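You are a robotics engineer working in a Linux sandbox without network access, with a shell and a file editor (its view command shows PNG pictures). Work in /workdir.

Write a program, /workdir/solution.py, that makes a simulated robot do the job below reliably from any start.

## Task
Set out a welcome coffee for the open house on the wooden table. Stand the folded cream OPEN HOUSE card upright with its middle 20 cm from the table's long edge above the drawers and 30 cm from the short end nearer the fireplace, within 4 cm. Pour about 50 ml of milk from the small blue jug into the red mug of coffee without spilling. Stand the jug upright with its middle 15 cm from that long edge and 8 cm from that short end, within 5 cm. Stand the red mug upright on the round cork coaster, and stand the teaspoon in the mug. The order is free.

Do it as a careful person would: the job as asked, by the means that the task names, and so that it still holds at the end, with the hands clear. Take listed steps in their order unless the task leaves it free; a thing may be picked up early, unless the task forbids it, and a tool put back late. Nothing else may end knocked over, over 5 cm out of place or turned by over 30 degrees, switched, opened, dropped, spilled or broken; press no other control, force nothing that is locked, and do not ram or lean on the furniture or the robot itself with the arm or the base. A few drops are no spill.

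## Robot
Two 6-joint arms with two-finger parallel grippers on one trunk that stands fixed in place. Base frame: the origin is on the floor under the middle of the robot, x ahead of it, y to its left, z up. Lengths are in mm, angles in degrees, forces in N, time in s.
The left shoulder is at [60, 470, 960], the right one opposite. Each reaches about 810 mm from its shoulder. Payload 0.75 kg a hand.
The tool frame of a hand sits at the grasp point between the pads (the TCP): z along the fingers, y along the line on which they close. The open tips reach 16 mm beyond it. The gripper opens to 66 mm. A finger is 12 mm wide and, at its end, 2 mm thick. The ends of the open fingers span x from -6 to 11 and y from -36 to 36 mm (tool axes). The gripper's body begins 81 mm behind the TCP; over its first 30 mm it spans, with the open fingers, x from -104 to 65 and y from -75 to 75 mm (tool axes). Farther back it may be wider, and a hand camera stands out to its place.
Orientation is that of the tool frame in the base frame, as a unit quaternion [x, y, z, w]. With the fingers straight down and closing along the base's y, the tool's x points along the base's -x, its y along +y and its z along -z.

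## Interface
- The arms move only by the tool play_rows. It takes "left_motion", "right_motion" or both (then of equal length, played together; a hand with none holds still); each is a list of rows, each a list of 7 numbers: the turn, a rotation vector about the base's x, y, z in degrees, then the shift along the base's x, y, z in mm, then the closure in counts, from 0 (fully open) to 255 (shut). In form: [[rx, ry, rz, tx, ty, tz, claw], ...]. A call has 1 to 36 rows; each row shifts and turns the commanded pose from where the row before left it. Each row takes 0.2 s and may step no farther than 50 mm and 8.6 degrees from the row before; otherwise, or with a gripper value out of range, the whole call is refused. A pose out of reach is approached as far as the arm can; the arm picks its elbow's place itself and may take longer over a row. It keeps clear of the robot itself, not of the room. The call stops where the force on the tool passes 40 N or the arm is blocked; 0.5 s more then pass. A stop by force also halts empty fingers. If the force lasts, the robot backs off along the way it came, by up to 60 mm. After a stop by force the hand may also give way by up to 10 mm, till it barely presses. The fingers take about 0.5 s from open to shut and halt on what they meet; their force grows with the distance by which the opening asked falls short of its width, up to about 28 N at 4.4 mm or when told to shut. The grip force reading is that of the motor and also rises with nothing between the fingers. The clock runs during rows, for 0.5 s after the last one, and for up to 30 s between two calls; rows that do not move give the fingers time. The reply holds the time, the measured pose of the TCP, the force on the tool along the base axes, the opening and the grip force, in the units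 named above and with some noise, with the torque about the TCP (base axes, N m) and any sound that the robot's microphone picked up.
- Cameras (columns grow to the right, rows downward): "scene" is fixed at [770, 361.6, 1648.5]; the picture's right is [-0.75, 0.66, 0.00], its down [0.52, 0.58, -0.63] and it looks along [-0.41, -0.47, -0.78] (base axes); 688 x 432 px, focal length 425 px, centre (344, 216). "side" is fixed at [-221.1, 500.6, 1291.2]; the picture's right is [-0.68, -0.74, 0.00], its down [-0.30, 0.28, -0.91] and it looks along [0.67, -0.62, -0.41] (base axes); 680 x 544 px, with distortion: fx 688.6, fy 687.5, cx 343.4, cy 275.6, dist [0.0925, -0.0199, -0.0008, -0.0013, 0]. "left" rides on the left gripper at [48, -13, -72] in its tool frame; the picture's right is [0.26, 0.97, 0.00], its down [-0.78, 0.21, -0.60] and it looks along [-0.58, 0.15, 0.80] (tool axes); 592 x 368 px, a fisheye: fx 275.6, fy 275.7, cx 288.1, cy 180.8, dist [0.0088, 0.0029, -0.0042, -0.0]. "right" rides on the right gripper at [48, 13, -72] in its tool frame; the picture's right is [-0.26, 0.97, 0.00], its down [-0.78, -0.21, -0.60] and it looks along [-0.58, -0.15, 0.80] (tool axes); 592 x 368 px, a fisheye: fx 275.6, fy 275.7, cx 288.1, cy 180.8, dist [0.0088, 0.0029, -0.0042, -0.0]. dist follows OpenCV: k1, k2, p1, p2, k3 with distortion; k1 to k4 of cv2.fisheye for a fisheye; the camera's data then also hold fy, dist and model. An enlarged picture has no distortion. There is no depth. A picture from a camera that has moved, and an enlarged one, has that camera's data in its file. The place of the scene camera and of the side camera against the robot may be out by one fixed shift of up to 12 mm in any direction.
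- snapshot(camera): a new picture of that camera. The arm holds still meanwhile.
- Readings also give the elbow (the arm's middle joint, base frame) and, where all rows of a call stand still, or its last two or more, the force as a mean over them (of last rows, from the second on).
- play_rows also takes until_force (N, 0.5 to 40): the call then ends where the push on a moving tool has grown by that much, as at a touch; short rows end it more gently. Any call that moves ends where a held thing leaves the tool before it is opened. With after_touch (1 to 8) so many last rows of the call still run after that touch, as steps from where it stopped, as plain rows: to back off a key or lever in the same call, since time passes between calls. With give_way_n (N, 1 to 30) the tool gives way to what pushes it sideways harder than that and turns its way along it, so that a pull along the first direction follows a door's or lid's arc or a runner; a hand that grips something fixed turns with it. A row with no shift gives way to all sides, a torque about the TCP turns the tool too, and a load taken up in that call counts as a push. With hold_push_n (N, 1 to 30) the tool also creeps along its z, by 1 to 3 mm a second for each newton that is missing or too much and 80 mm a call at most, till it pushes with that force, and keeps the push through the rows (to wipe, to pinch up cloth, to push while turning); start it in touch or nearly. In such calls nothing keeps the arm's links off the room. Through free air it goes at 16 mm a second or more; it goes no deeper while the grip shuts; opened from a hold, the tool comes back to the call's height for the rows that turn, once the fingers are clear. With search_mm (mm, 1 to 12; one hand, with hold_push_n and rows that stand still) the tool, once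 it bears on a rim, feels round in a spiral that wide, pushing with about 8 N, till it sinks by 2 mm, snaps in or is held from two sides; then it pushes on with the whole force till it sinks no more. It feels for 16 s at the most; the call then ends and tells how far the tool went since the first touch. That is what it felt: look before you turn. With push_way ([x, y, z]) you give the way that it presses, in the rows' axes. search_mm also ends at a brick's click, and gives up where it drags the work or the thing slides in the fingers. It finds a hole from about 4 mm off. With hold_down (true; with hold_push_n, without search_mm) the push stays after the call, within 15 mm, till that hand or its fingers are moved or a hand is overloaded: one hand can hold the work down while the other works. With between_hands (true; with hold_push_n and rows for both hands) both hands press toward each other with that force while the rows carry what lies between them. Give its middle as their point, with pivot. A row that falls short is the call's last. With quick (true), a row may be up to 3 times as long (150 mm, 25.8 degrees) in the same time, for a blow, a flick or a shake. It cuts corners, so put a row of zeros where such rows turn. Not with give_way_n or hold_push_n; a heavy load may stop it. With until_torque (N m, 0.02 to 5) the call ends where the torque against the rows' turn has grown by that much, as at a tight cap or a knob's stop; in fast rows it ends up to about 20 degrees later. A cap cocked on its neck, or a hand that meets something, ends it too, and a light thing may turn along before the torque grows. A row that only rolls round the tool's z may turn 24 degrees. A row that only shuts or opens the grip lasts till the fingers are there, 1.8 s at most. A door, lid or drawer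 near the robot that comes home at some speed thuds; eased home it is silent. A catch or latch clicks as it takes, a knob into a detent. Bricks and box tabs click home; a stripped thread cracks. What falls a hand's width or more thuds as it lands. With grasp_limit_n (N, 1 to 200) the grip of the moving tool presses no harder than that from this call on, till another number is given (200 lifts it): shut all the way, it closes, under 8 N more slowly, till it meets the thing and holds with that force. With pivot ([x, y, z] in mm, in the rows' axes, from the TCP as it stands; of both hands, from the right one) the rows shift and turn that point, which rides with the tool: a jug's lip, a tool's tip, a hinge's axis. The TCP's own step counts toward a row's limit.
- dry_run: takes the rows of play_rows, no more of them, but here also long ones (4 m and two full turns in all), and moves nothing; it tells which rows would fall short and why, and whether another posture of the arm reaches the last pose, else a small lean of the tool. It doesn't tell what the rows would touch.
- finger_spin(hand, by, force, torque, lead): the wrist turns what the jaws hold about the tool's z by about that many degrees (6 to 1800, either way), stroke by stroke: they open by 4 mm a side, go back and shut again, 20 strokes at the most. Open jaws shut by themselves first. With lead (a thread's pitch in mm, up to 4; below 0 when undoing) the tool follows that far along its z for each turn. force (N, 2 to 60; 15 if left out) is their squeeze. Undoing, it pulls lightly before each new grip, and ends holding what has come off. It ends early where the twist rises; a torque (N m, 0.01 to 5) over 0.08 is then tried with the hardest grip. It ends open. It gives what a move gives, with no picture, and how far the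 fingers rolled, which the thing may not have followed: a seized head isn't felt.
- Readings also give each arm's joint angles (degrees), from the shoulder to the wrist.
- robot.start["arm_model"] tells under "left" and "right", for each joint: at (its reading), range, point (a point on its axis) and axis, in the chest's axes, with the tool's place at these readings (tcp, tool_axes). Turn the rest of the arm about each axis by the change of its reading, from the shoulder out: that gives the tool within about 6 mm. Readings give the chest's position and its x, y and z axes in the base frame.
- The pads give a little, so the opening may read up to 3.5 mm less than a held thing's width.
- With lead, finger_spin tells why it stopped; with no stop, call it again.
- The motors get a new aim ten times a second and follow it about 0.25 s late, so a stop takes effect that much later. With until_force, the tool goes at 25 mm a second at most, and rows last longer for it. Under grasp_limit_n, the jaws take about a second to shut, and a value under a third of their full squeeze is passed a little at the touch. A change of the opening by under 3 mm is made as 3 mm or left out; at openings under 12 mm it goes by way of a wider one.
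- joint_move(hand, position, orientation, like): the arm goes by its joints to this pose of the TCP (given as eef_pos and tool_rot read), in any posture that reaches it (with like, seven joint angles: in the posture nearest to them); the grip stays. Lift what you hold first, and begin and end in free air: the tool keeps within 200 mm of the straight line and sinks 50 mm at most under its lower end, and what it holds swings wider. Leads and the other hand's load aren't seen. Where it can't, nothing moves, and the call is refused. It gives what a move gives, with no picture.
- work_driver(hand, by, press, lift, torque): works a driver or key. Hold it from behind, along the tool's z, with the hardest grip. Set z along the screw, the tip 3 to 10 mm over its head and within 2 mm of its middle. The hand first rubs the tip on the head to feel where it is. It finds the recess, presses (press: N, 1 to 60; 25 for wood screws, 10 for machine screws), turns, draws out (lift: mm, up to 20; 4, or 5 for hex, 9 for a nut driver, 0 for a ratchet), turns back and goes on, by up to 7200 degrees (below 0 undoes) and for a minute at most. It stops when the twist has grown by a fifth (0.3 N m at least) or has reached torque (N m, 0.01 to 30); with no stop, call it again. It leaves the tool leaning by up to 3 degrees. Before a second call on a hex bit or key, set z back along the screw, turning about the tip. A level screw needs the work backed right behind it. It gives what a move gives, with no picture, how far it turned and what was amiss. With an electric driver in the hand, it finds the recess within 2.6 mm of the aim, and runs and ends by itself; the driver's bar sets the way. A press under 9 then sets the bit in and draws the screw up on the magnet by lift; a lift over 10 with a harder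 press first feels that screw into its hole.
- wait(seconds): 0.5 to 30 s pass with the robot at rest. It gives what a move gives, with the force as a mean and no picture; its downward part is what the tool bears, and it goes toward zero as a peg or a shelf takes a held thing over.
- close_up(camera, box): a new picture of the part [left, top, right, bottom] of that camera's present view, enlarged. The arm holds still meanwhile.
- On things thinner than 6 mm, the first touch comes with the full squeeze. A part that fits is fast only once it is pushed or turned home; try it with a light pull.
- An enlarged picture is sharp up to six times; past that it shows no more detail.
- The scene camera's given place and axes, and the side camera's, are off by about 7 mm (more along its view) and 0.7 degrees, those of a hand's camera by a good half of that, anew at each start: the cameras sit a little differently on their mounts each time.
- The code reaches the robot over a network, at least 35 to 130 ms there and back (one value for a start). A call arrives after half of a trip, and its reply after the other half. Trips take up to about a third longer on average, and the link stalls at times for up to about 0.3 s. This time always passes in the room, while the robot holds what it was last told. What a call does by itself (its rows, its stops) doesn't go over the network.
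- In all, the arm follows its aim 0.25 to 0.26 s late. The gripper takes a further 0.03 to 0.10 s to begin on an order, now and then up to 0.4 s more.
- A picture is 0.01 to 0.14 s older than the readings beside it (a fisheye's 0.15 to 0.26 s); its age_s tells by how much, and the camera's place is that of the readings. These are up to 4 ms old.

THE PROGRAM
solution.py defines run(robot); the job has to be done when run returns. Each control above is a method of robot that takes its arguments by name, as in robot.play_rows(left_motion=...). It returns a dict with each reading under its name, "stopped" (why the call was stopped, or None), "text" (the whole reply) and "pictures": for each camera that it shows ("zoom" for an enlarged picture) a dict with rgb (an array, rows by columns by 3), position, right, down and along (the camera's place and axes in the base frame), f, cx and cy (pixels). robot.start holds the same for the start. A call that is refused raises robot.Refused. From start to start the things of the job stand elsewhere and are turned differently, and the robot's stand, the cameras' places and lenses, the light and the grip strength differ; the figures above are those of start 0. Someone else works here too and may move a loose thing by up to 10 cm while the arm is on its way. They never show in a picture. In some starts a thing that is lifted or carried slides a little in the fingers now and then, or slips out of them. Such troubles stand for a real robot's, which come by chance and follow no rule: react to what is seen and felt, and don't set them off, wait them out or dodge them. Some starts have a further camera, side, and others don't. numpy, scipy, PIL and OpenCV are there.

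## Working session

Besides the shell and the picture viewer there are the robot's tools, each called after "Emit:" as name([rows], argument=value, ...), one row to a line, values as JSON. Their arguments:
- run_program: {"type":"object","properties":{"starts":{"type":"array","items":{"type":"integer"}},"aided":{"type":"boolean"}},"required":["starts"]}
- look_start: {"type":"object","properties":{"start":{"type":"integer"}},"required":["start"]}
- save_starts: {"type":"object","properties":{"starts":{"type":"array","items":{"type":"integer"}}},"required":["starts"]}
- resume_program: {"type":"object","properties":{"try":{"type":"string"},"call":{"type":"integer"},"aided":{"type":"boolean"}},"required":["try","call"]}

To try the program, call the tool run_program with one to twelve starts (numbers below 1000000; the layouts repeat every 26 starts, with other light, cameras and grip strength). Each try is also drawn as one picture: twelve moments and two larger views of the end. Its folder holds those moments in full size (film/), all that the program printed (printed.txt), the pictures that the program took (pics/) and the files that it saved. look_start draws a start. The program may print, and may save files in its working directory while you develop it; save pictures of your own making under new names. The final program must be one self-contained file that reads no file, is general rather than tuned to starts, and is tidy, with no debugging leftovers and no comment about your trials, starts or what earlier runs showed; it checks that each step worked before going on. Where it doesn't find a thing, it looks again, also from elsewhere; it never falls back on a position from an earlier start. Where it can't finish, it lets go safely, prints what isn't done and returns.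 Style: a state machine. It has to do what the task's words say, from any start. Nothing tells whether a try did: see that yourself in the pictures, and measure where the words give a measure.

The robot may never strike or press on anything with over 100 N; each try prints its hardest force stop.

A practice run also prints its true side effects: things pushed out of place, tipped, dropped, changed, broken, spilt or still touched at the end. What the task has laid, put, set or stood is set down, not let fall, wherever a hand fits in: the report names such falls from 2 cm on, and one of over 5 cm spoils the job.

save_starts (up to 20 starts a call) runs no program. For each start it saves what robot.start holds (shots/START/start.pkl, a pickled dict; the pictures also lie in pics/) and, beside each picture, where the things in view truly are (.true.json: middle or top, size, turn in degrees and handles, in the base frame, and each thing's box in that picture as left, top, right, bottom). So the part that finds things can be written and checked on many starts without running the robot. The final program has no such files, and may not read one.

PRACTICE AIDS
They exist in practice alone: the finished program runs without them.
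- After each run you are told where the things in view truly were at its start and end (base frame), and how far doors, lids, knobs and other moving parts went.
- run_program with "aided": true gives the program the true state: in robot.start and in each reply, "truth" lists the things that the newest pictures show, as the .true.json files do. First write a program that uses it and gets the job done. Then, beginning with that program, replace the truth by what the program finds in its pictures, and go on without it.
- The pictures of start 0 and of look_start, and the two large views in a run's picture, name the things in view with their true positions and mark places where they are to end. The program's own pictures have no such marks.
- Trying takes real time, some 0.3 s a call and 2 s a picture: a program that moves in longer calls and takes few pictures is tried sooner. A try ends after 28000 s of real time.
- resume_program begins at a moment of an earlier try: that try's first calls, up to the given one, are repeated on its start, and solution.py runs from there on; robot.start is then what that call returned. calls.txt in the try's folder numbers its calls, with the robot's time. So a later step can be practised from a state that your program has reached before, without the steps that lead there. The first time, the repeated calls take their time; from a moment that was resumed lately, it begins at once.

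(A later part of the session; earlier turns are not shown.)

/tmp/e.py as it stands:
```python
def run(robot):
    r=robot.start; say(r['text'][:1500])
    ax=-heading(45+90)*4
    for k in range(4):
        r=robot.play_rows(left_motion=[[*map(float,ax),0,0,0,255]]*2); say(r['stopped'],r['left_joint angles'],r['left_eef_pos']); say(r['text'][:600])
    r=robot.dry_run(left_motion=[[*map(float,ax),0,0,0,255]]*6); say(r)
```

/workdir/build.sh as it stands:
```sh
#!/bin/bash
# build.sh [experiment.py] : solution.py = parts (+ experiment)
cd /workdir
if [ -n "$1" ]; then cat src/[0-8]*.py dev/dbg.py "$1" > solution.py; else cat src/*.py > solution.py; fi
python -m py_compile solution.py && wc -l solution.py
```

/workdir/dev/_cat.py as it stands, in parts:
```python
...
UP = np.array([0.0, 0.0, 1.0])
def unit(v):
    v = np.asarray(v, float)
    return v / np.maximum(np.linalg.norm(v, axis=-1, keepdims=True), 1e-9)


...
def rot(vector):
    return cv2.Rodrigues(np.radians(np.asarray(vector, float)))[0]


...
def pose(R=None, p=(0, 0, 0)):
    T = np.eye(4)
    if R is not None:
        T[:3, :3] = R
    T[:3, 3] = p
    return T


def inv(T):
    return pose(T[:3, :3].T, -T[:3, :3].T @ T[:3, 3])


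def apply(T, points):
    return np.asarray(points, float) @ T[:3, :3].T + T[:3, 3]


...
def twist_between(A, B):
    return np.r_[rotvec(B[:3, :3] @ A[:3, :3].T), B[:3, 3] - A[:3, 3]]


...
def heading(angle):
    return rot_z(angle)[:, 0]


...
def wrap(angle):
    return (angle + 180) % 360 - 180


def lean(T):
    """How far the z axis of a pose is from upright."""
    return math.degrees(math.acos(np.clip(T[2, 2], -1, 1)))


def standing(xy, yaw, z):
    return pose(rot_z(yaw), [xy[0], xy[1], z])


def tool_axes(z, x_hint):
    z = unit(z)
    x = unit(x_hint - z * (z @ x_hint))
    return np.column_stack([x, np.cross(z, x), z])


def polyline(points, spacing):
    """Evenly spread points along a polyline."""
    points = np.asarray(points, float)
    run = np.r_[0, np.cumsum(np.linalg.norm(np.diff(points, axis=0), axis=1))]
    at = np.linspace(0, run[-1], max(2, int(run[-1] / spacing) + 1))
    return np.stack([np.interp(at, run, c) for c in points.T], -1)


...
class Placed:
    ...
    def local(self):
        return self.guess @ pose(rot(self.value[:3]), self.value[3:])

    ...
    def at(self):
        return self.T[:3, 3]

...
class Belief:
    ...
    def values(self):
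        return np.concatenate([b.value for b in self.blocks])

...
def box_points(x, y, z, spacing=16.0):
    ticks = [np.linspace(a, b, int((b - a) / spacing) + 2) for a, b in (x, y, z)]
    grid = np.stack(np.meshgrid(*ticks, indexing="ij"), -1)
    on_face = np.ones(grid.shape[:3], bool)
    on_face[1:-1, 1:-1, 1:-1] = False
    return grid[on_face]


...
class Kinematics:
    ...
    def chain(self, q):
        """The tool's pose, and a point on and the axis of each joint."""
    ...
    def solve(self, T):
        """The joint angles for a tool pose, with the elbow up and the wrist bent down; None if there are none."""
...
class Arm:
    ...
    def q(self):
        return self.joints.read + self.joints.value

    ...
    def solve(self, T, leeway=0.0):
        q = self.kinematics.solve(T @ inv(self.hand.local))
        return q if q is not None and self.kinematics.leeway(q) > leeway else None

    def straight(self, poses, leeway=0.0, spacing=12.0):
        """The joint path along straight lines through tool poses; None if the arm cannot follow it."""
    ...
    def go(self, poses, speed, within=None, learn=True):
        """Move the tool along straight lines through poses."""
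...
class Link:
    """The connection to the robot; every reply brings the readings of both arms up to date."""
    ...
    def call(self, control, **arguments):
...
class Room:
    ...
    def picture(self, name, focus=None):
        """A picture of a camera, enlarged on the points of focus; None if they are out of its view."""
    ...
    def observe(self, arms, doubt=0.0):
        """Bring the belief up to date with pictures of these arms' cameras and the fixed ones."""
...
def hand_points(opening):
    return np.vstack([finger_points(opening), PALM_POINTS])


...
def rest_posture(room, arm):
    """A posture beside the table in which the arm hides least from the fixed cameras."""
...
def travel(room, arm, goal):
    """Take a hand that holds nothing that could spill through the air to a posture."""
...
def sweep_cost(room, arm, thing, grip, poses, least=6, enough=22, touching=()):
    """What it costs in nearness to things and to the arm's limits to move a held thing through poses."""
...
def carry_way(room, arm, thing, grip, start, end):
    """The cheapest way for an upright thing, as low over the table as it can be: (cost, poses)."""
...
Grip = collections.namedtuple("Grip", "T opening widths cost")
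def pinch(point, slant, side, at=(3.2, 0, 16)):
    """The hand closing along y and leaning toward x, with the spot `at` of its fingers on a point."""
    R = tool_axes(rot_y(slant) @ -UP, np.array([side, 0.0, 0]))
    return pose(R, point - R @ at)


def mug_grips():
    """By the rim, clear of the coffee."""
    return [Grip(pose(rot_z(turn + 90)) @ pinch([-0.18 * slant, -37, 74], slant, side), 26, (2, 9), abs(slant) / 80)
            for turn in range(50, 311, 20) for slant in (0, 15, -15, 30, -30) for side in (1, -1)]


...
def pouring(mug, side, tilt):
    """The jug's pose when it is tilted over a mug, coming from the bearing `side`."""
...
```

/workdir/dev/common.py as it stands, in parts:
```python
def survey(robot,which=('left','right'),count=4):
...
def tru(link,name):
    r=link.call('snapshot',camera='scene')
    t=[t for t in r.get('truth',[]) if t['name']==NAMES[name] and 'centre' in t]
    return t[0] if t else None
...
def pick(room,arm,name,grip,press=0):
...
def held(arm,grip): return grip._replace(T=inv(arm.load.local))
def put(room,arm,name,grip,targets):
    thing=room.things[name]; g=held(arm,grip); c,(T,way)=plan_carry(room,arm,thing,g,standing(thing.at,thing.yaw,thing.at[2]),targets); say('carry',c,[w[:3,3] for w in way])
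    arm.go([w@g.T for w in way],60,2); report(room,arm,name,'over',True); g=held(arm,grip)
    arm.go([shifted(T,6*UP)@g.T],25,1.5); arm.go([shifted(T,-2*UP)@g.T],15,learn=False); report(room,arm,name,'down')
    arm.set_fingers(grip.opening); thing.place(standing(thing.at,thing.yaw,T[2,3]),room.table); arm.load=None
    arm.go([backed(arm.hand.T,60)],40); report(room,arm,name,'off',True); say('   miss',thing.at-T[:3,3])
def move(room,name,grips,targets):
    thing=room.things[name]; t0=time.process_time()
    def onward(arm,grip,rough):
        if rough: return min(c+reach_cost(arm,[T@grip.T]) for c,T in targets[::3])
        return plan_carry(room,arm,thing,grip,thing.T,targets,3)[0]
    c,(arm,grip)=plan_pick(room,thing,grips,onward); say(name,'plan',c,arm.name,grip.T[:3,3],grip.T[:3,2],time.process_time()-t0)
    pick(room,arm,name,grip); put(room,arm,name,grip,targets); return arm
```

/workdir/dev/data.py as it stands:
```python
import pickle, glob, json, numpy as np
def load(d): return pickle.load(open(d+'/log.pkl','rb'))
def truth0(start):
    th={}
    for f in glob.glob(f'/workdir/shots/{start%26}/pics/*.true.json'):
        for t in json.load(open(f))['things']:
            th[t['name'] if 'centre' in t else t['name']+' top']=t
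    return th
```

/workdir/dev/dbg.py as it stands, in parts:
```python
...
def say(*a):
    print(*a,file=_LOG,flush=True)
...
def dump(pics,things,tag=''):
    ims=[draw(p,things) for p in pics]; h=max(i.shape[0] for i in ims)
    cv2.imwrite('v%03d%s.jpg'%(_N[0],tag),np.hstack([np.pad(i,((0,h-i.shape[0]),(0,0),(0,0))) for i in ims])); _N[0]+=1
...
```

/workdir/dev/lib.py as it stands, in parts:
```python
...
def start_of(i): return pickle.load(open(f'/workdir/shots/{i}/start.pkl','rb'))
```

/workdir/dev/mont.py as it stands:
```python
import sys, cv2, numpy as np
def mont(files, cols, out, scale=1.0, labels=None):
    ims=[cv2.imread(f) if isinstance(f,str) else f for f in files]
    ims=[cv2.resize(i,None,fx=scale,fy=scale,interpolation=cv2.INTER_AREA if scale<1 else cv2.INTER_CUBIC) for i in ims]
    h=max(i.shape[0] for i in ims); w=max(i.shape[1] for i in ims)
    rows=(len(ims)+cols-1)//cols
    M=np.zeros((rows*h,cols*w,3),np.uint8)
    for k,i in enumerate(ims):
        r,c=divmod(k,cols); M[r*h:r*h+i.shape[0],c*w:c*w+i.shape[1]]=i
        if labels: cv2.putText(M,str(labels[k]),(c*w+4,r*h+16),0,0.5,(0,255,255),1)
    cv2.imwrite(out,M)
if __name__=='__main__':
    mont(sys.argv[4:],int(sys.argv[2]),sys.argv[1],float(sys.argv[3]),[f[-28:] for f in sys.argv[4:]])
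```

```bash
cd /workdir/runs/013_start5; cat log.txt | cut -c1-1200
```

```text
t: 357.6
left_eef_pos: [503.5, 258.2, 945.9]
left_tool_rot: [-0.423, 0.78, 0.209, 0.411]
left_ft_force: [5.0, -3.0, -0.7]
left_ft_torque: [-0.33, 0.08, -0.2]
left_width: 12.0
left_finger_force: 33.3
left_joint angles: [44.6, 33.8, 0.0, 78.8, -53.9, 84.9, 115.6]
left_elbow: [214.0, 318.0, 1176.0]
right_eef_pos: [435.0, 81.0, 969.2]
right_tool_rot: [0.913, -0.077, 0.18, -0.358]
right_ft_force: [-0.5, -0.4, 0.4]
right_ft_torque: [0.01, 0.0, -0.01]
right_width: 66.0
right_finger_force: 0.1
right_joint angles: [55.0, 36.4, 0.0, 65.4, 4.7, 31.0, -118.4]
right_elbow: [190.0, -285.0, 1166.0]
left joints allow a turn about the tool's z of: [110.0, -60.0]
chest position: [-0.0, -0.1, 960.0]
chest axes: [[1.0, 0.0, -0.0001], [0.0, 1.0, 0.0], [0.0001, 0.0, 1.0]]
None [44.6, 33.8, 0.0, 78.9, -53.9, 84.9, 115.6] [503.4, 258.2, 945.8]
t: 358.4
left_eef_pos: [503.4, 258.2, 945.8]
left_tool_rot: [-0.424, 0.78, 0.209, 0.41]
left_ft_force: [4.1, -2.4, -0.2]
left_ft_torque: [-0.28, 0.07, -0.22]
left_width: 12.0
left_finger_force: 33.6
left_joint angles: [44.6, 33.8, 0.0, 78.9, -53.9, 84.9, 115.6]
left_elbow: [214.0, 318.0, 1176.0]
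left hand out of reach, approached as far as the arm can: row 1 (row 1: the arm would meet the other arm; short by 0.0 mm and 4.0 degrees)
right_eef_pos: [435.0, 81.0, 969.2]
right_tool_rot: [0.913, -0.077, 0.18, -0.358]
right_ft_force: [-0.7, -1.1, -0.1]
right_ft_torque: [-0.01, -0.01, 0.01]
right_wid
None [44.6, 33.8, 0.0, 78.9, -53.9, 84.9, 115.6] [503.3, 258.3, 945.7]
t: 359.3
left_eef_pos: [503.3, 258.3, 945.7]
left_tool_rot: [-0.423, 0.78, 0.209, 0.411]
left_ft_force: [2.7, -2.0, -1.6]
left_ft_torque: [-0.25, 0.04, -0.22]
left_width: 12.0
left_finger_force: 33.5
left_joint angles: [44.6, 33.8, 0.0, 78.9, -53.9, 84.9, 115.6]
left_elbow: [214.0, 318.0, 1176.0]
left hand out of reach, approached as far as the arm can: row 1 (row 1: the arm would meet the other arm; short by 1.0 mm and 4.0 degrees)
right_eef_pos: [435.0, 81.0, 969.2]
right_tool_rot: [0.913, -0.077, 0.18, -0.358]
right_ft_force: [0.2, 0.5, -0.4]
right_ft_torque: [0.01, 0.03, -0.03]
right_width
None [44.6, 33.8, 0.0, 78.9, -53.9, 84.9, 115.6] [503.2, 258.3, 945.5]
t: 360.1
left_eef_pos: [503.2, 258.3, 945.5]
left_tool_rot: [-0.423, 0.78, 0.21, 0.411]
left_ft_force: [2.3, -1.6, -0.2]
left_ft_torque: [-0.3, 0.06, -0.2]
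left_width: 12.0
left_finger_force: 33.2
left_joint angles: [44.6, 33.8, 0.0, 78.9, -53.9, 84.9, 115.6]
left_elbow: [214.0, 318.0, 1176.0]
left hand out of reach, approached as far as the arm can: row 1 (row 1: the arm would meet the other arm; short by 0.0 mm and 4.0 degrees)
right_eef_pos: [435.0, 81.0, 969.2]
right_tool_rot: [0.913, -0.077, 0.18, -0.358]
right_ft_force: [-0.1, -0.3, 0.4]
right_ft_torque: [0.01, 0.0, 0.0]
right_width: 66.
None [44.6, 33.8, 0.0, 78.9, -53.9, 84.9, 115.6] [503.1, 258.4, 945.4]
t: 360.9
left_eef_pos: [503.1, 258.4, 945.4]
left_tool_rot: [-0.423, 0.78, 0.21, 0.41]
left_ft_force: [2.7, -2.2, -0.8]
left_ft_torque: [-0.22, 0.04, -0.15]
left_width: 12.0
left_finger_force: 32.7
left_joint angles: [44.6, 33.8, 0.0, 78.9, -53.9, 84.9, 115.6]
left_elbow: [214.0, 318.0, 1176.0]
left hand out of reach, approached as far as the arm can: row 1 (row 1: the arm would meet the other arm; short by 0.0 mm and 4.0 degrees)
right_eef_pos: [435.0, 81.0, 969.2]
right_tool_rot: [0.913, -0.077, 0.18, -0.358]
right_ft_force: [0.6, 0.2, 0.7]
right_ft_torque: [-0.01, -0.01, -0.06]
right_width:
{'stopped': None, 'text': 'left hand would fall short: row 1, 2, 3, 4, 5, 6 (row 1: the arm would meet the other arm; short by 0.0 mm and 4.0 degrees; another posture of the arm reaches the last pose)', 'left hand would fall short': 'row 1, 2, 3, 4, 5, 6 (row 1: the arm would meet the other arm; short by 0.0 mm and 4.0 degrees; another posture of the arm reaches the last pose)', 'truth': [{'name': 'open house sign', 'centre': [533.0, -60.0, 788.0], 'size': [90.0, 46.0, 55.0], 'yaw': 23.0, 'tilt': 0, 'foot_top_z': [760.0, 815.0], 'handles': [[533.0, -60.0, 808.0]]}, {'name': 'milk jug', 'centre': [497.0, 271.0, 895.0], 'size': [115.0, 75.0, 100.0], 'yaw': 60.0, 'tilt': 48, 'foot_top_z':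 [819.0, 972.0], 'handles': [[510.0, 293.0, 944.0]]}, {'name': 'mug', 'centre': [468.0, 188.0, 813.0], 'size': [116.0, 78.0, 95.0], 'yaw': -30.0, 'tilt': 0, 'foot_top_z': [766.0, 861.0], 'handles': [[514.0, 161.0, 821.0]]}, {'name': 'coaster', 'top': [453.0, 198.0, 766.0], 'size': [80.0, 80.0], 'yaw': 45.0}, {'name': 'teaspoon', 'centre': [464.0, 195.0, 832.0], 'size': [140.0, 29.0, 14.0], 'yaw': 175.0, 'tilt': 59, 'foot_top_z': [767.0, 896.0], 'handles': [[475.0, 194.0, 848.0]]}, {'name': 'coffee mug
```

```bash
cd /workdir
cat > dev/p2.py <<'E'
from lib import *
from scipy.spatial.distance import cdist
class FakeRobot:
    def __init__(s,st): s.start=st
link=Link(FakeRobot(start_of(5))); L,R=link.arms
def pts(a,q):
    T,p,_=a.kinematics.chain(np.array(q)); return apply(T,hand_points(66)), polyline(p[1:4],15)
a=pts(L,[44.6,33.8,78.8,-53.9,84.9,115.6]); b=pts(R,[55,36.4,65.4,4.7,31,-118.4])
print([[cdist(x,y).min() for x in a] for y in b])
E
cd dev; OMP_NUM_THREADS=1 python p2.py
cat > e7.py <<'E'
from scipy.spatial.distance import cdist
def arm_points(a,q):
    T,p,_=a.kinematics.chain(np.array(q)); return np.vstack([apply(T,hand_points(66))[::5], polyline(p[1:4],25)])
def run(robot):
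    link,room=survey(robot,('left',)); arm,other=link.arms; th=room.things; co=th['coaster']; mug=th['mug']; sp=th['spoon']; jug=th['jug']
    u=heading(45); v=heading(-45)
    slant=9.7 if th['card'].at[1]<-40 else 6.0 if th['card'].at[1]>20 else 3.5
    move(room,'mug',mug_grips(),[(abs(wrap(y+35))/100,standing(co.at,y,766)) for y in range(0,360,15)])
    g=Grip(pinch([32.8, 0, 60], slant, -1, (8.1, 0, 16)), 30, (8, 17), 0.0); say('slant',slant); pick(room,arm,'jug',g); g=held(arm,g)
    sides=[(sweep_cost(room,arm,jug,g,[pouring(mug.T,s,t) for t in range(0,91,10)],3,10),s) for s in range(0,360,15)]; say([(round(float(c),2),s) for c,s in sides if c<9]); side=min(sides)[1]
    c,way=carry_way(room,arm,jug,g,standing(jug.at,jug.yaw,jug.at[2]),pouring(mug.T,side,0)); say(c)
    arm.go([w@g.T for w in way],60,2)
    swept=np.vstack([arm_points(arm,q) for q in arm.straight([pouring(mug.T,side,t)@g.T for t in range(0,101,10)],-20,40)])
    top=mug.at+80*UP; best=[]
    for d,el,az,roll in itertools.product((330,400,470),(35,45),range(-150,-40,10),range(0,360,45)):
        look=-(heading(az)*math.cos(math.radians(el))+UP*math.sin(math.radians(el))); R=rot(look*roll)@tool_axes(look,UP)@tool_axes(unit([-0.4,0,0.9]),np.array([1.,0,0])).T
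        T=pose(R,top-look*d-R@other.camera.local[:3,3]); q=other.solve(T,10)
        if q is not None and apply(T,hand_points(66))[:,2].min()>900:
            gap=cdist(arm_points(other,q),swept).min()
            if gap>100: best.append((d/3-3*abs(wrap(az-side-180))+abs(q[3]),len(best),q,d,el,az,gap))
    travel(room,other,min(best)[2]); say('observer',min(best)); room.observe([arm,other],10); zs=[]
    for t in [0,15,30]+list(range(42,79,4))+[60,45,30,15,0]:
        g=held(arm,g); arm.go([pouring(mug.T,side,t)@g.T],25,2); r=link.call('wait',seconds=2); p=room.observe([arm,other]); tr=tru(link,'jug')
        say('tilt',t,'est %.1f'%lean(jug.T),tr and tr['tilt'],'lip',apply(inv(mug.T)@jug.T,[-39,0,100]),twist_between(arm.grip0,jug.local),'w',arm.opening,r['text'][r['text'].find('ound')-1:][:80] if 'ound' in r['text'] else '')
        if t in(0,50,70): dump(p,th.values(),'pour')
        f=mug.at+box_points((-50,50),(-50,50),(60,110),999)
        for cam in(other.name,'scene','side',arm.name):
            if cam not in room.cameras: continue
            z=room.picture(cam,f if cam!=arm.name else None)
            if z: zs.append((t,cam,{k:(v.astype(np.uint8) if k in('rgb','free') else v) for k,v in z.__dict__.items() if k not in('camera','tints')},{n:x.T for n,x in th.items()}))
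        pickle.dump(zs,open('zs.pkl','wb'))
    say([t for t in link.last['truth'] if 'mug' in t['name'] or 'jug' in t['name']])
    travel(room,other,rest_posture(room,other))
    put(room,arm,'jug',g,[(0,standing(co.at-45*u-105*v,y,760)) for y in range(0,360,15)])
E
cd ..; cat dev/common.py dev/e7.py > /tmp/e.py; ./build.sh /tmp/e.py
```

```text
[[np.float64(4.3937235191238715), np.float64(39.13798164474327)], [np.float64(133.3514587415828), np.float64(181.59796753613398)]]
1514 solution.py
```

Emit:
run_program(starts=[5,2,12], aided=true)

```text
start 5: the program ran to its end; ended at 402 s after 419 calls; force stops 0; side effects: none; picture: runs/014_start5/film.png
truly, at the start (base frame, mm): open house sign middle [533.0, -60.0, 788.0], turned 23.0 degrees; milk jug middle [310.0, 197.0, 810.0], turned 45.0 degrees; mug middle [392.0, 75.0, 807.0], turned -48.0 degrees; coaster top [453.0, 198.0, 766.0], turned 45.0 degrees; teaspoon middle [431.0, 304.0, 767.0], turned 135.0 degrees; coaster middle [453.0, 198.0, 763.0], turned 45.0 degrees
truly, at the end (base frame, mm): open house sign middle [533.0, -60.0, 788.0], turned 23.0 degrees; milk jug middle [355.0, 255.0, 810.0], turned 60.0 degrees; mug middle [467.0, 187.0, 813.0], turned -30.0 degrees; coaster top [453.0, 198.0, 766.0], turned 45.0 degrees; teaspoon middle [431.0, 304.0, 767.0], turned 135.0 degrees; coffee mug top [452.0, 196.0, 773.0], turned -30.0 degrees; coaster middle [453.0, 198.0, 763.0], turned 45.0 degrees; sign-in sheet middle [603.0, 377.0, 763.0], its own corners [[428.0, 355.0, 763.0], [581.0, 202.0, 764.0], [778.0, 399.0, 764.0], [626.0, 552.0, 764.0]], 100% lying open; clipboard middle [615.0, 389.0, 769.0], turned 45.0 degrees; visitor card middle [700.0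, 148.0, 760.0], its own corners [[628.0, 166.0, 760.0], [718.0, 77.0, 760.0], [772.0, 130.0, 760.0], [682.0, 220.0, 760.0]], 100% lying open; ink pad middle [788.0, 223.0, 766.0], turned 45.0 degrees
truly, parts that move: clipboard clip turns from -6 (shut) to 28 (open) degrees: -4.5 at the start, -4.6 to -4.5 on the way, -4.5 at the end; left table drawer slides from 0 (shut) to 330 (open) mm: 0 at the start, 0 to 0 on the way, 0 at the end; red zero key slides from 0 (shut) to 6 (open) mm: -0 at the start, -0 to -0 on the way, -0 at the end; count key slides from 0 (shut) to 6 (open) mm: -0 at the start, -0 to -0 on the way, -0 at the end; ones wheel turns from -10 (shut) to 334 (open) degrees: -0 at the start, -0 to -0 on the way, -0 at the end; tens wheel turns from -10 (shut) to 334 (open) degrees: -0 at the start, -0 to -0 on the way, -0 at the end; ink pad lid turns from 0 (shut) to 178 (open) degrees: 178 at the start, 178 to 178 on the way, 178 at the end

start 2: the program ran to its end; ended at 420 s after 418 calls; force stops 0; side effects: none; picture: runs/014_start2/film.png
truly, at the start (base frame, mm): open house sign middle [468.0, 35.0, 788.0], turned 46.0 degrees; milk jug middle [345.0, 232.0, 810.0], turned 45.0 degrees; mug middle [401.0, 114.0, 807.0], turned 52.0 degrees; coaster top [488.0, 233.0, 766.0], turned 45.0 degrees; teaspoon middle [467.0, 339.0, 767.0], turned 135.0 degrees; coffee mug top [390.0, 100.0, 767.0], turned 52.0 degrees; coaster middle [488.0, 233.0, 763.0], turned 45.0 degrees
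truly, at the end (base frame, mm): open house sign middle [468.0, 35.0, 788.0], turned 46.0 degrees; milk jug middle [391.0, 292.0, 810.0], turned 60.0 degrees; mug middle [504.0, 225.0, 813.0], turned -30.0 degrees; coaster top [488.0, 233.0, 766.0], turned 45.0 degrees; teaspoon middle [467.0, 339.0, 767.0], turned 135.0 degrees; coffee mug top [488.0, 234.0, 773.0], turned -30.0 degrees; coaster middle [488.0, 233.0, 763.0], turned 45.0 degrees; sign-in sheet middle [639.0, 413.0, 763.0], its own corners [[464.0, 391.0, 763.0], [616.0, 238.0, 764.0], [814.0, 435.0, 764.0], [661.0, 588.0, 764.0]], 100% lying open; clipboard middle [650.0, 424.0, 769.0], turned 45.0 degrees; visitor card middle [735.0, 184.0, 760.0], its own corners [[664.0, 202.0, 760.0], [753.0, 112.0, 760.0], [807.0, 166.0, 760.0], [717.0, 255.0, 760.0]], 100% lying open; clipboard clip middle [740.0, 514.0, 775.0], turned to -4.9 degrees (shut -6.0, open 28.0); ink pad middle [824.0, 258.0, 766.0], turned 45.0 degrees
truly, parts that move: clipboard clip turns from -6 (shut) to 28 (open) degrees: -4.5 at the start, -4.9 to -4.5 on the way, -4.9 at the end; left table drawer slides from 0 (shut) to 330 (open) mm: 0 at the start, 0 to 0 on the way, 0 at the end; red zero key slides from 0 (shut) to 6 (open) mm: -0 at the start, -0 to -0 on the way, -0 at the end; count key slides from 0 (shut) to 6 (open) mm: -0 at the start, -0 to -0 on the way, -0 at the end; ink pad lid turns from 0 (shut) to 178 (open) degrees: 178 at the start, 178 to 178 on the way, 178 at the end

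start 12: the program ran to its end; ended at 421 s after 434 calls; force stops 0; side effects: none; picture: runs/014_start12/film.png
truly, at the start (base frame, mm): open house sign middle [482.0, -13.0, 788.0], turned -67.0 degrees; milk jug middle [310.0, 197.0, 810.0], turned 45.0 degrees; mug middle [366.0, 90.0, 807.0], turned -166.0 degrees; coaster top [453.0, 198.0, 766.0], turned 45.0 degrees; teaspoon middle [431.0, 304.0, 767.0], turned 135.0 degrees; coffee mug top [383.0, 95.0, 767.0], turned -166.0 degrees; coaster middle [453.0, 198.0, 763.0], turned 45.0 degrees
truly, at the end (base frame, mm): open house sign middle [482.0, -13.0, 788.0], turned -67.0 degrees; milk jug middle [358.0, 268.0, 810.0], turned 59.0 degrees; mug middle [469.0, 190.0, 813.0], turned -29.0 degrees; coaster top [453.0, 198.0, 766.0], turned 45.0 degrees; teaspoon middle [431.0, 304.0, 767.0], turned 135.0 degrees; coffee mug top [453.0, 199.0, 773.0], turned -29.0 degrees; coaster middle [453.0, 198.0, 763.0], turned 45.0 degrees; sign-in sheet middle [603.0, 377.0, 763.0], its own corners [[428.0, 355.0, 763.0], [581.0, 202.0, 764.0], [778.0, 399.0, 764.0], [626.0, 552.0, 764.0]], 100% lying open; clipboard middle [615.0, 388.0, 769.0], turned 45.0 degrees; visitor card middle [700.0, 148.0, 760.0], its own corners [[628.0, 166.0, 760.0], [718.0, 77.0, 760.0], [772.0, 130.0, 760.0], [682.0, 220.0, 760.0]], 100% lying open; red zero key middle [798.0, 7.0, 783.0], slid to -0.0 (shut 0.0, open 6.0); clipboard clip middle [705.0, 478.0, 775.0], turned to -4.5 degrees (shut -6.0, open 28.0); count key middle [821.0, -16.0, 783.0], slid to -0.0 (shut 0.0, open 6.0); pen middle [796.0, 95.0, 765.0], turned 49.0 degrees; visitor counter middle [829.0, 9.0, 785.0], turned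 45.0 degrees; ones wheel middle [848.0, 17.0, 792.0], turned to -0.0 degrees (shut -10.0, open 334.0)
truly, parts that move: clipboard clip turns from -6 (shut) to 28 (open) degrees: -4.5 at the start, -4.7 to -4.5 on the way, -4.5 at the end; left table drawer slides from 0 (shut) to 330 (open) mm: 0 at the start, 0 to 0 on the way, 0 at the end; red zero key slides from 0 (shut) to 6 (open) mm: -0 at the start, -0 to -0 on the way, -0 at the end; count key slides from 0 (shut) to 6 (open) mm: -0 at the start, -0 to -0 on the way, -0 at the end; ink pad lid turns from 0 (shut) to 178 (open) degrees: 178 at the start, 178 to 178 on the way, 178 at the end; ones wheel turns from -10 (shut) to 334 (open) degrees: -0 at the start, -0 to -0 on the way, -0 at the end
```

```bash
cd /workdir/runs; for s in 5 2 12; do echo == $s; sed -n '/^slant/,$p' 014_start$s/log.txt | cut -c1-230; done
```

```text
== 5
slant 9.7
   open w 29.9 est lean 0.2 z 760.0 true (0, [760.0, 860.0], [310.0, 197.0, 810.0], 45.0) grip  slack [-0.   0.2  0.3  1.   0.   0.5]
   off [ 0.  -0.  -0.1 -0.3 -0.1 -1.7] q [ 39.   18.  113.   12.   50.7  76.3]
   shut w 11.7 est lean 0.4 z 759.9 true (0, [760.0, 860.0], [309.0, 196.0, 810.0], 45.0) grip [ 0.1 -0.2  0.3  0.9 -0.2 -0.3] slack [0.1 0.1 0.3 0.8 0.6 1.1]
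   up w 11.5 est lean 1.3 z 778.2 true (1, [778.0, 879.0], [309.0, 197.0, 828.0], 45.0) grip [ 0.7 -0.5  0.6  0.7 -1.1 -0.3] slack [ 0.1  0.1  0.3 -0.1  0.1  0.9]
[(0.23, 30), (0.21, 45), (0.21, 60), (0.61, 75), (0.86, 210), (0.25, 225), (0.25, 240), (0.25, 255), (0.99, 270)]
0.9733669846433757
observer (np.float64(18.935825115833772), 5, array([  36.3,   34.9,   48.6,   35.6,   60.4, -161.4]), 400, 45, -70, np.float64(100.15719871514283))
tilt 0 est 0.2 0 lip [ -0.3  54.4 112. ] [ 0.3 -0.7  0.5  0.3 -0.5 -0. ] w 11.5 
tilt 15 est 15.5 15 lip [ -1.5  34.7 121.7] [ 0.5 -0.9  0.5  0.3 -0.8 -0.2] w 11.5 
tilt 30 est 30.1 30 lip [ -0.2  18.3 132. ] [-0.2 -0.6  0.4  0.7  0.3 -0. ] w 11.5 
tilt 42 est 41.6 41 lip [ -0.6  19.2 122.4] [ 0.6 -0.5  0.6  0.9 -0.9 -0.1] w 11.5 
tilt 46 est 44.3 44 lip [ -1.5  16.4 115.9] [ 0.3  1.4  0.5  3.9 -0.5 -0.7] w 11.5 
tilt 50 est 45.3 45 lip [  0.9  13.6 118.2] [ 0.4  5.9  0.3 10.7 -0.4 -2.4] w 11.3 
tilt 54 est 48.0 48 lip [  0.9  12.6 118.4] [ 0.7 11.6  0.4 19.3 -0.9 -5.9] w 11.0 
tilt 58 est 55.5 55 lip [ -0.8  14.2 113.1] [ 0.8 14.7  0.4 23.9 -1.1 -8. ] w 11.0 
tilt 62 est 61.4 61 lip [  2.2  16.2 113.5] [ 1.  15.1  0.2 24.4 -1.3 -8.2] w 11.0 
tilt 66 est 66.0 66 lip [  0.2  16.6 109.8] [ 0.9 15.4  0.1 25.2 -1.1 -8.5] w 11.0 
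tilt 70 est 70.4 70 lip [ -1.3  17.9 109.6] [ 1.3 15.4  0.2 25.2 -1.7 -8.6] w 11.0 
tilt 74 est 73.8 74 lip [ -0.3  16.6 109.9] [ 1.5 15.4  0.3 25.3 -2.  -8.7] w 11.0 
tilt 78 est 78.1 78 lip [  0.5  17.7 110.6] [ 1.7 15.6  0.3 25.6 -2.3 -8.9] w 11.0 
tilt 60 est 59.7 60 lip [ -0.4  18.5 110.9] [ 1.4 15.8  0.2 25.5 -1.8 -8.7] w 11.0 
tilt 45 est 45.0 45 lip [ -0.6  18.7 114.8] [ 0.9 15.6  0.8 25.4 -1.2 -8.7] w 11.0 
tilt 30 est 30.6 30 lip [ -0.7  20.2 135.1] [ 1.3 15.4  0.4 25.3 -1.7 -8.7] w 11.0 
tilt 15 est 21.4 21 lip [ -0.8  35.8 115.9] [ 1.2  9.5  0.6 17.2 -1.8 -4.6] w 10.8 
tilt 0 est 14.1 15 lip [-0.8 52.3 92.1] [ 1.4 -4.   1.8 -2.  -2.4  2.1] w 10.1 
[{'name': 'milk jug', 'centre': [513.0, 301.0, 824.0], 'size': [115.0, 75.0, 100.0], 'yaw': 60.0, 'tilt': 15, 'foot_top_z': [761.0, 887.0], 'handles': [[537.0, 342.0, 851.0]]}, {'name': 'mug', 'centre': [467.0, 187.0, 813.0], 'siz
carry 0.5553089636296176 [array([510. , 288.7, 795. ]), array([414.2, 304.3, 795. ]), array([346.8, 234.4, 795. ])]
   over w 9.9 est lean 1.2 z 794.3 true (1, [793.0, 896.0], [356.0, 256.0, 844.0], 60.0) grip [ 1.5 -6.3  0.6 -5.7 -2.2  1.6] slack [-0.1  0.1  0.2  0.1  0.   0.9]
   down w 9.9 est lean 0.2 z 760.4 true (0, [760.0, 860.0], [355.0, 255.0, 810.0], 60.0) grip [ 1.2 -6.6  0.6 -6.2 -1.7  1.6] slack [-0.1  0.3  0.   0.3  0.2  1.1]
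   off w 29.9 est lean 0.0 z 760.1 true (0, [760.0, 860.0], [355.0, 255.0, 810.0], 60.0) grip  slack [-0.   0.2  0.1 -0.2 -0.1  1.1]
   miss [ 0.3 -0.9  0.1]
== 2
slant 6.0
   open w 29.9 est lean 0.1 z 760.0 true (0, [760.0, 860.0], [345.0, 232.0, 810.0], 45.0) grip  slack [-0.1 -0.1  0.   0.3  0.   0.5]
   off [ 0.3 -0.  -0.2  1.2  0.6  0.2] q [ 32.8  18.  111.9   7.2  51.7  73. ]
   shut w 12.2 est lean 0.7 z 760.3 true (1, [760.0, 861.0], [347.0, 231.0, 811.0], 44.0) grip [-0.4 -0.6  1.1 -0.7 -0.3 -0.5] slack [-0.1 -0.1  0.  -0.1 -0.1  0.5]
   up w 12.2 est lean 5.2 z 778.3 true (5, [775.0, 885.0], [350.0, 233.0, 830.0], 45.0) grip [-0.2 -5.   0.5 -6.7 -0.9  0.7] slack [-0.  -0.2  0.1 -0.6 -0.4  0.9]
[(0.22, 45), (0.22, 60), (0.28, 75), (0.41, 225), (0.24, 240), (0.24, 255), (0.89, 270)]
0.9436719461795007
observer (np.float64(56.31736881915532), 1, array([ 27.4,  51.4,  41.9,  73. ,  65.3, 131.5]), 400, 35, -70, np.float64(123.23638110738968))
tilt 0 est 0.3 0 lip [ -1.7  54.6 111. ] [ 0.1 -5.1  0.7 -7.1 -1.2  1.2] w 12.2 
tilt 15 est 15.3 15 lip [  0.1  34.2 126.3] [ 0.1 -5.3  0.6 -7.2 -1.3  1.1] w 12.2 
tilt 30 est 29.9 30 lip [  0.3  18.6 134.3] [ 0.  -5.   0.7 -6.8 -1.2  1.1] w 12.2 
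tilt 42 est 42.0 42 lip [ -1.5  17.6 120.6] [ 0.2 -4.9  0.8 -6.6 -1.6  1. ] w 12.2 
tilt 46 est 45.8 46 lip [ -0.8  17.7 112.5] [-0.  -4.7  0.8 -6.4 -1.1  1. ] w 12.2 
tilt 50 est 46.9 46 lip [ -1.1  15.1 115. ] [-0.1 -1.5  0.8 -1.4 -1.  -0.1] w 11.9 
tilt 54 est 48.1 48 lip [ -1.8  12.9 116.7] [ 0.4  4.2  0.9  7.3 -1.7 -2.9] w 11.9 
tilt 58 est 53.8 53 lip [ -1.5  13.3 113.6] [ 0.3  8.5  0.9 13.5 -1.5 -5.4] w 11.9 
tilt 62 est 61.8 62 lip [  0.8  15.6 111.8] [ 0.2  9.1  0.7 14.4 -1.3 -5.7] w 11.9 
tilt 66 est 65.8 66 lip [ -1.2  15.9 109.9] [ 0.4  9.3  0.6 14.8 -1.7 -5.8] w 11.5 
tilt 70 est 70.0 70 lip [ -0.4  15.  110.8] [ 0.5  9.4  0.8 15.4 -1.9 -6.2] w 11.5 
tilt 74 est 74.3 74 lip [ -0.1  18.1 110.8] [ 0.4  9.6  0.9 15.4 -1.7 -6. ] w 11.5 
tilt 78 est 78.0 78 lip [  1.3  16.9 109.7] [ 0.3 10.   0.9 16.  -1.6 -6.1] w 11.5 
tilt 60 est 59.6 59 lip [ -0.8  17.  110.2] [ 0.2  9.6  0.7 15.3 -1.5 -6. ] w 11.5 
tilt 45 est 45.2 45 lip [  1.5  18.2 114.6] [ 0.5  9.3  1.1 15.2 -1.9 -6.2] w 11.5 
tilt 30 est 29.8 30 lip [  1.9  20.4 136.6] [ 0.   9.8  0.6 15.8 -1.1 -6.2] w 11.5 
tilt 15 est 16.0 16 lip [  1.9  36.4 122.5] [ 0.2  8.5  0.9 14.1 -1.4 -5.7] w 11.5 
tilt 0 est 17.8 18 lip [ 0.1 53.  90.2] [ 1.3 -8.   2.  -9.3 -3.5  2.6] w 11.2 
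[{'name': 'milk jug', 'centre': [551.0, 340.0, 826.0], 'size': [115.0, 75.0, 100.0], 'yaw': 60.0, 'tilt': 18, 'foot_top_z': [761.0, 892.0], 'handles': [[574.0, 380.0, 856.0]]}, {'name': 'mug', 'centre': [504.0, 225.0, 813.0], 'siz
carry 0.5556616027897452 [array([551.4, 339.7, 795. ]), array([451.8, 351.1, 795. ]), array([383.2, 278. , 795. ])]
   over w 9.7 est lean 5.6 z 792.6 true (5, [789.0, 900.0], [391.0, 293.0, 844.0], 61.0) grip [ -0.2 -14.7   0.3 -17.8  -1.1   3.1] slack [ 0.1 -0.2 -0.   0.5 -0.3  0.3]
   down w 9.4 est lean 0.2 z 760.7 true (1, [759.0, 861.0], [391.0, 292.0, 810.0], 60.0) grip [ -0.2 -14.8   0.3 -18.   -1.    3.3] slack [ 0.1 -0.  -0.1  0.4 -0.2 -0.3]
   off w 29.5 est lean 0.0 z 760.1 true (0, [760.0, 860.0], [391.0, 292.0, 810.0], 60.0) grip  slack [ 0.1  0.  -0.   0.4  0.5 -0.3]
   miss [-0.2  0.3  0.1]
== 12
slant 3.5
   open w 30.0 est lean 0.1 z 760.0 true (0, [760.0, 860.0], [309.0, 196.0, 810.0], 45.0) grip  slack [-0.1  0.1  0.   0.2  0.1  0.1]
   off [ 0.3  0.1 -0.1  3.6 -0.3  2.1] q [ 42.8  16.8 113.1   4.2  50.5  84.9]
   shut w 12.8 est lean 1.3 z 760.6 true (1, [759.0, 862.0], [312.0, 195.0, 811.0], 43.0) grip [-1.3 -0.1  2.1  0.1 -0.3 -0.4] slack [-0.3  0.2  0.1 -0.7 -0.3  0.5]
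   up w 12.4 est lean 8.5 z 776.7 true (9, [770.0, 888.0], [315.0, 198.0, 829.0], 45.0) grip [ -0.7  -8.6   0.1 -11.3  -2.    2.5] slack [-0.1  0.2  0.1 -0.7 -0.1  0.6]
[(0.22, 30), (0.21, 45), (0.21, 60), (0.48, 75), (0.95, 210), (0.24, 225), (0.24, 240), (0.24, 255)]
0.9162312266371683
observer (np.float64(14.405875688755216), 5, array([  33.4,   45.4,   32. ,   31.1,   76.2, -113.6]), 400, 35, -70, np.float64(132.17337125684224))
tilt 0 est 0.7 1 lip [  2.   54.9 113.7] [  0.1 -10.2   0.5 -13.9  -3.4   2.5] w 12.4 
tilt 15 est 15.0 15 lip [ -0.5  36.  125.3] [  0.7  -9.8   0.4 -13.2  -4.4   2.4] w 12.4 
tilt 30 est 30.1 30 lip [  2.6  17.3 135.9] [ -0.6  -9.5   0.  -12.8  -2.4   2.8] w 12.4 
tilt 42 est 41.5 41 lip [  0.2  17.5 121.3] [  0.1  -9.4   0.3 -12.5  -3.4   2.5] w 12.2 
tilt 46 est 42.8 43 lip [ -1.3  16.4 115.6] [-0.2 -5.9  0.1 -7.1 -2.9  1.7] w 12.0 
tilt 50 est 43.9 44 lip [  1.9  12.4 120.5] [-0.6 -0.3 -0.   1.6 -2.4 -0.5] w 11.8 
tilt 54 est 46.3 46 lip [ -1.9  11.8 119.2] [-0.5  7.3  0.5 13.1 -2.5 -5.2] w 11.8 
tilt 58 est 55.1 55 lip [  0.5  13.  113. ] [ 0.  10.6  0.9 17.8 -2.9 -7.6] w 11.8 
tilt 62 est 62.1 62 lip [  0.9  16.9 108.7] [ 0.1 10.8  0.8 18.3 -3.1 -7.9] w 11.8 
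tilt 66 est 65.5 65 lip [  1.8  16.7 109.8] [-0.  11.1  0.8 18.9 -2.9 -8.2] w 11.6 
tilt 70 est 70.1 70 lip [  1.2  15.8 111.8] [-0.2 11.5  0.8 19.5 -2.6 -8.3] w 11.6 
tilt 74 est 73.6 74 lip [  1.3  16.7 110.5] [-0.2 11.8  1.  20.  -2.7 -8.4] w 11.6 
tilt 78 est 78.0 78 lip [  0.5  17.6 109.7] [ 0.2 11.5  0.6 19.6 -3.2 -8.5] w 11.5 
tilt 60 est 60.4 60 lip [  0.9  20.1 109.9] [-0.1 11.4  0.8 19.3 -2.7 -8.4] w 11.5 
tilt 45 est 45.0 45 lip [  1.4  19.6 115.9] [-0.9 11.8  0.7 19.9 -1.5 -8.4] w 11.5 
tilt 30 est 31.0 31 lip [  0.2  19.8 132. ] [-1.  11.5  0.4 19.5 -1.5 -8.3] w 11.5 
tilt 15 est 25.0 25 lip [  0.6  37.8 112.7] [-0.1  1.4  0.1  5.8 -3.  -1.2] w 11.0 
tilt 0 est 9.4 23 lip [  0.7  50.8 100.1] [ 2.5 -8.5 -0.3 -2.3 -6.8  8.9] w 7.1 
[{'name': 'milk jug', 'centre': [513.0, 304.0, 826.0], 'size': [115.0, 75.0, 100.0], 'yaw': 59.0, 'tilt': 23, 'foot_top_z': [757.0, 896.0], 'handles': [[535.0, 342.0, 860.0]]}, {'name': 'mug', 'centre': [469.0, 190.0, 813.0], 'siz
carry 0.5610533290509386 [array([505.4, 283.5, 795. ]), array([411.7, 303.3, 795. ]), array([342.9, 236.6, 795. ])]
   over w 7.1 est lean 5.7 z 788.5 true (15, [777.0, 908.0], [356.0, 262.0, 843.0], 56.0) grip [  1.1 -13.4  -1.2 -11.2  -3.7   9.7] slack [-0.  -0.1  0.7 -0.5 -0.4 -0.3]
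   down w 7.1 est lean 7.7 z 763.5 true (8, [757.0, 874.0], [358.0, 262.0, 815.0], 58.0) grip [ -3.  -20.1   0.7 -21.4   1.6   4.9] slack [ 0.  -0.2  0.2  0.9 -0.  -0.2]
   off w 30.1 est lean 0.0 z 760.0 true (0, [760.0, 860.0], [358.0, 268.0, 810.0], 59.0) grip  slack [-0.  -0.  -0.   0.5 -0.1  0. ]
   miss [ 2.2 12.3  0. ]
```

```bash
cd /workdir/dev; cat > z1.py <<'E'
from lib import *
zs=pickle.load(open(sys.argv[1]+'/zs.pkl','rb')); cams=sys.argv[2].split(','); ims=[]
for cam in cams:
    L=[z for z in zs if z[1]==cam]
    for k in eval(sys.argv[3]):
        z=L[k]; im=z[2]['rgb'][:,:,::-1]; im=cv2.resize(im,(320,int(320*im.shape[0]/im.shape[1]))); im=np.pad(im,((0,max(0,260-im.shape[0])),(0,0),(0,0)))[:260].copy()
        cv2.putText(im,'%s %d'%(cam,z[0]),(4,16),0,0.5,(0,255,255),1); ims.append(im)
n=len(eval(sys.argv[3]))
n=n if n<=6 else (n+1)//2
cv2.imwrite('/workdir/m1.png',np.vstack([np.hstack(ims[i:i+n]) for i in range(0,len(ims),n)]))
E
python z1.py ../runs/014_start5 right,scene,side,left "[0,7,9,11,12,17]"
```

```text
(no output)
```

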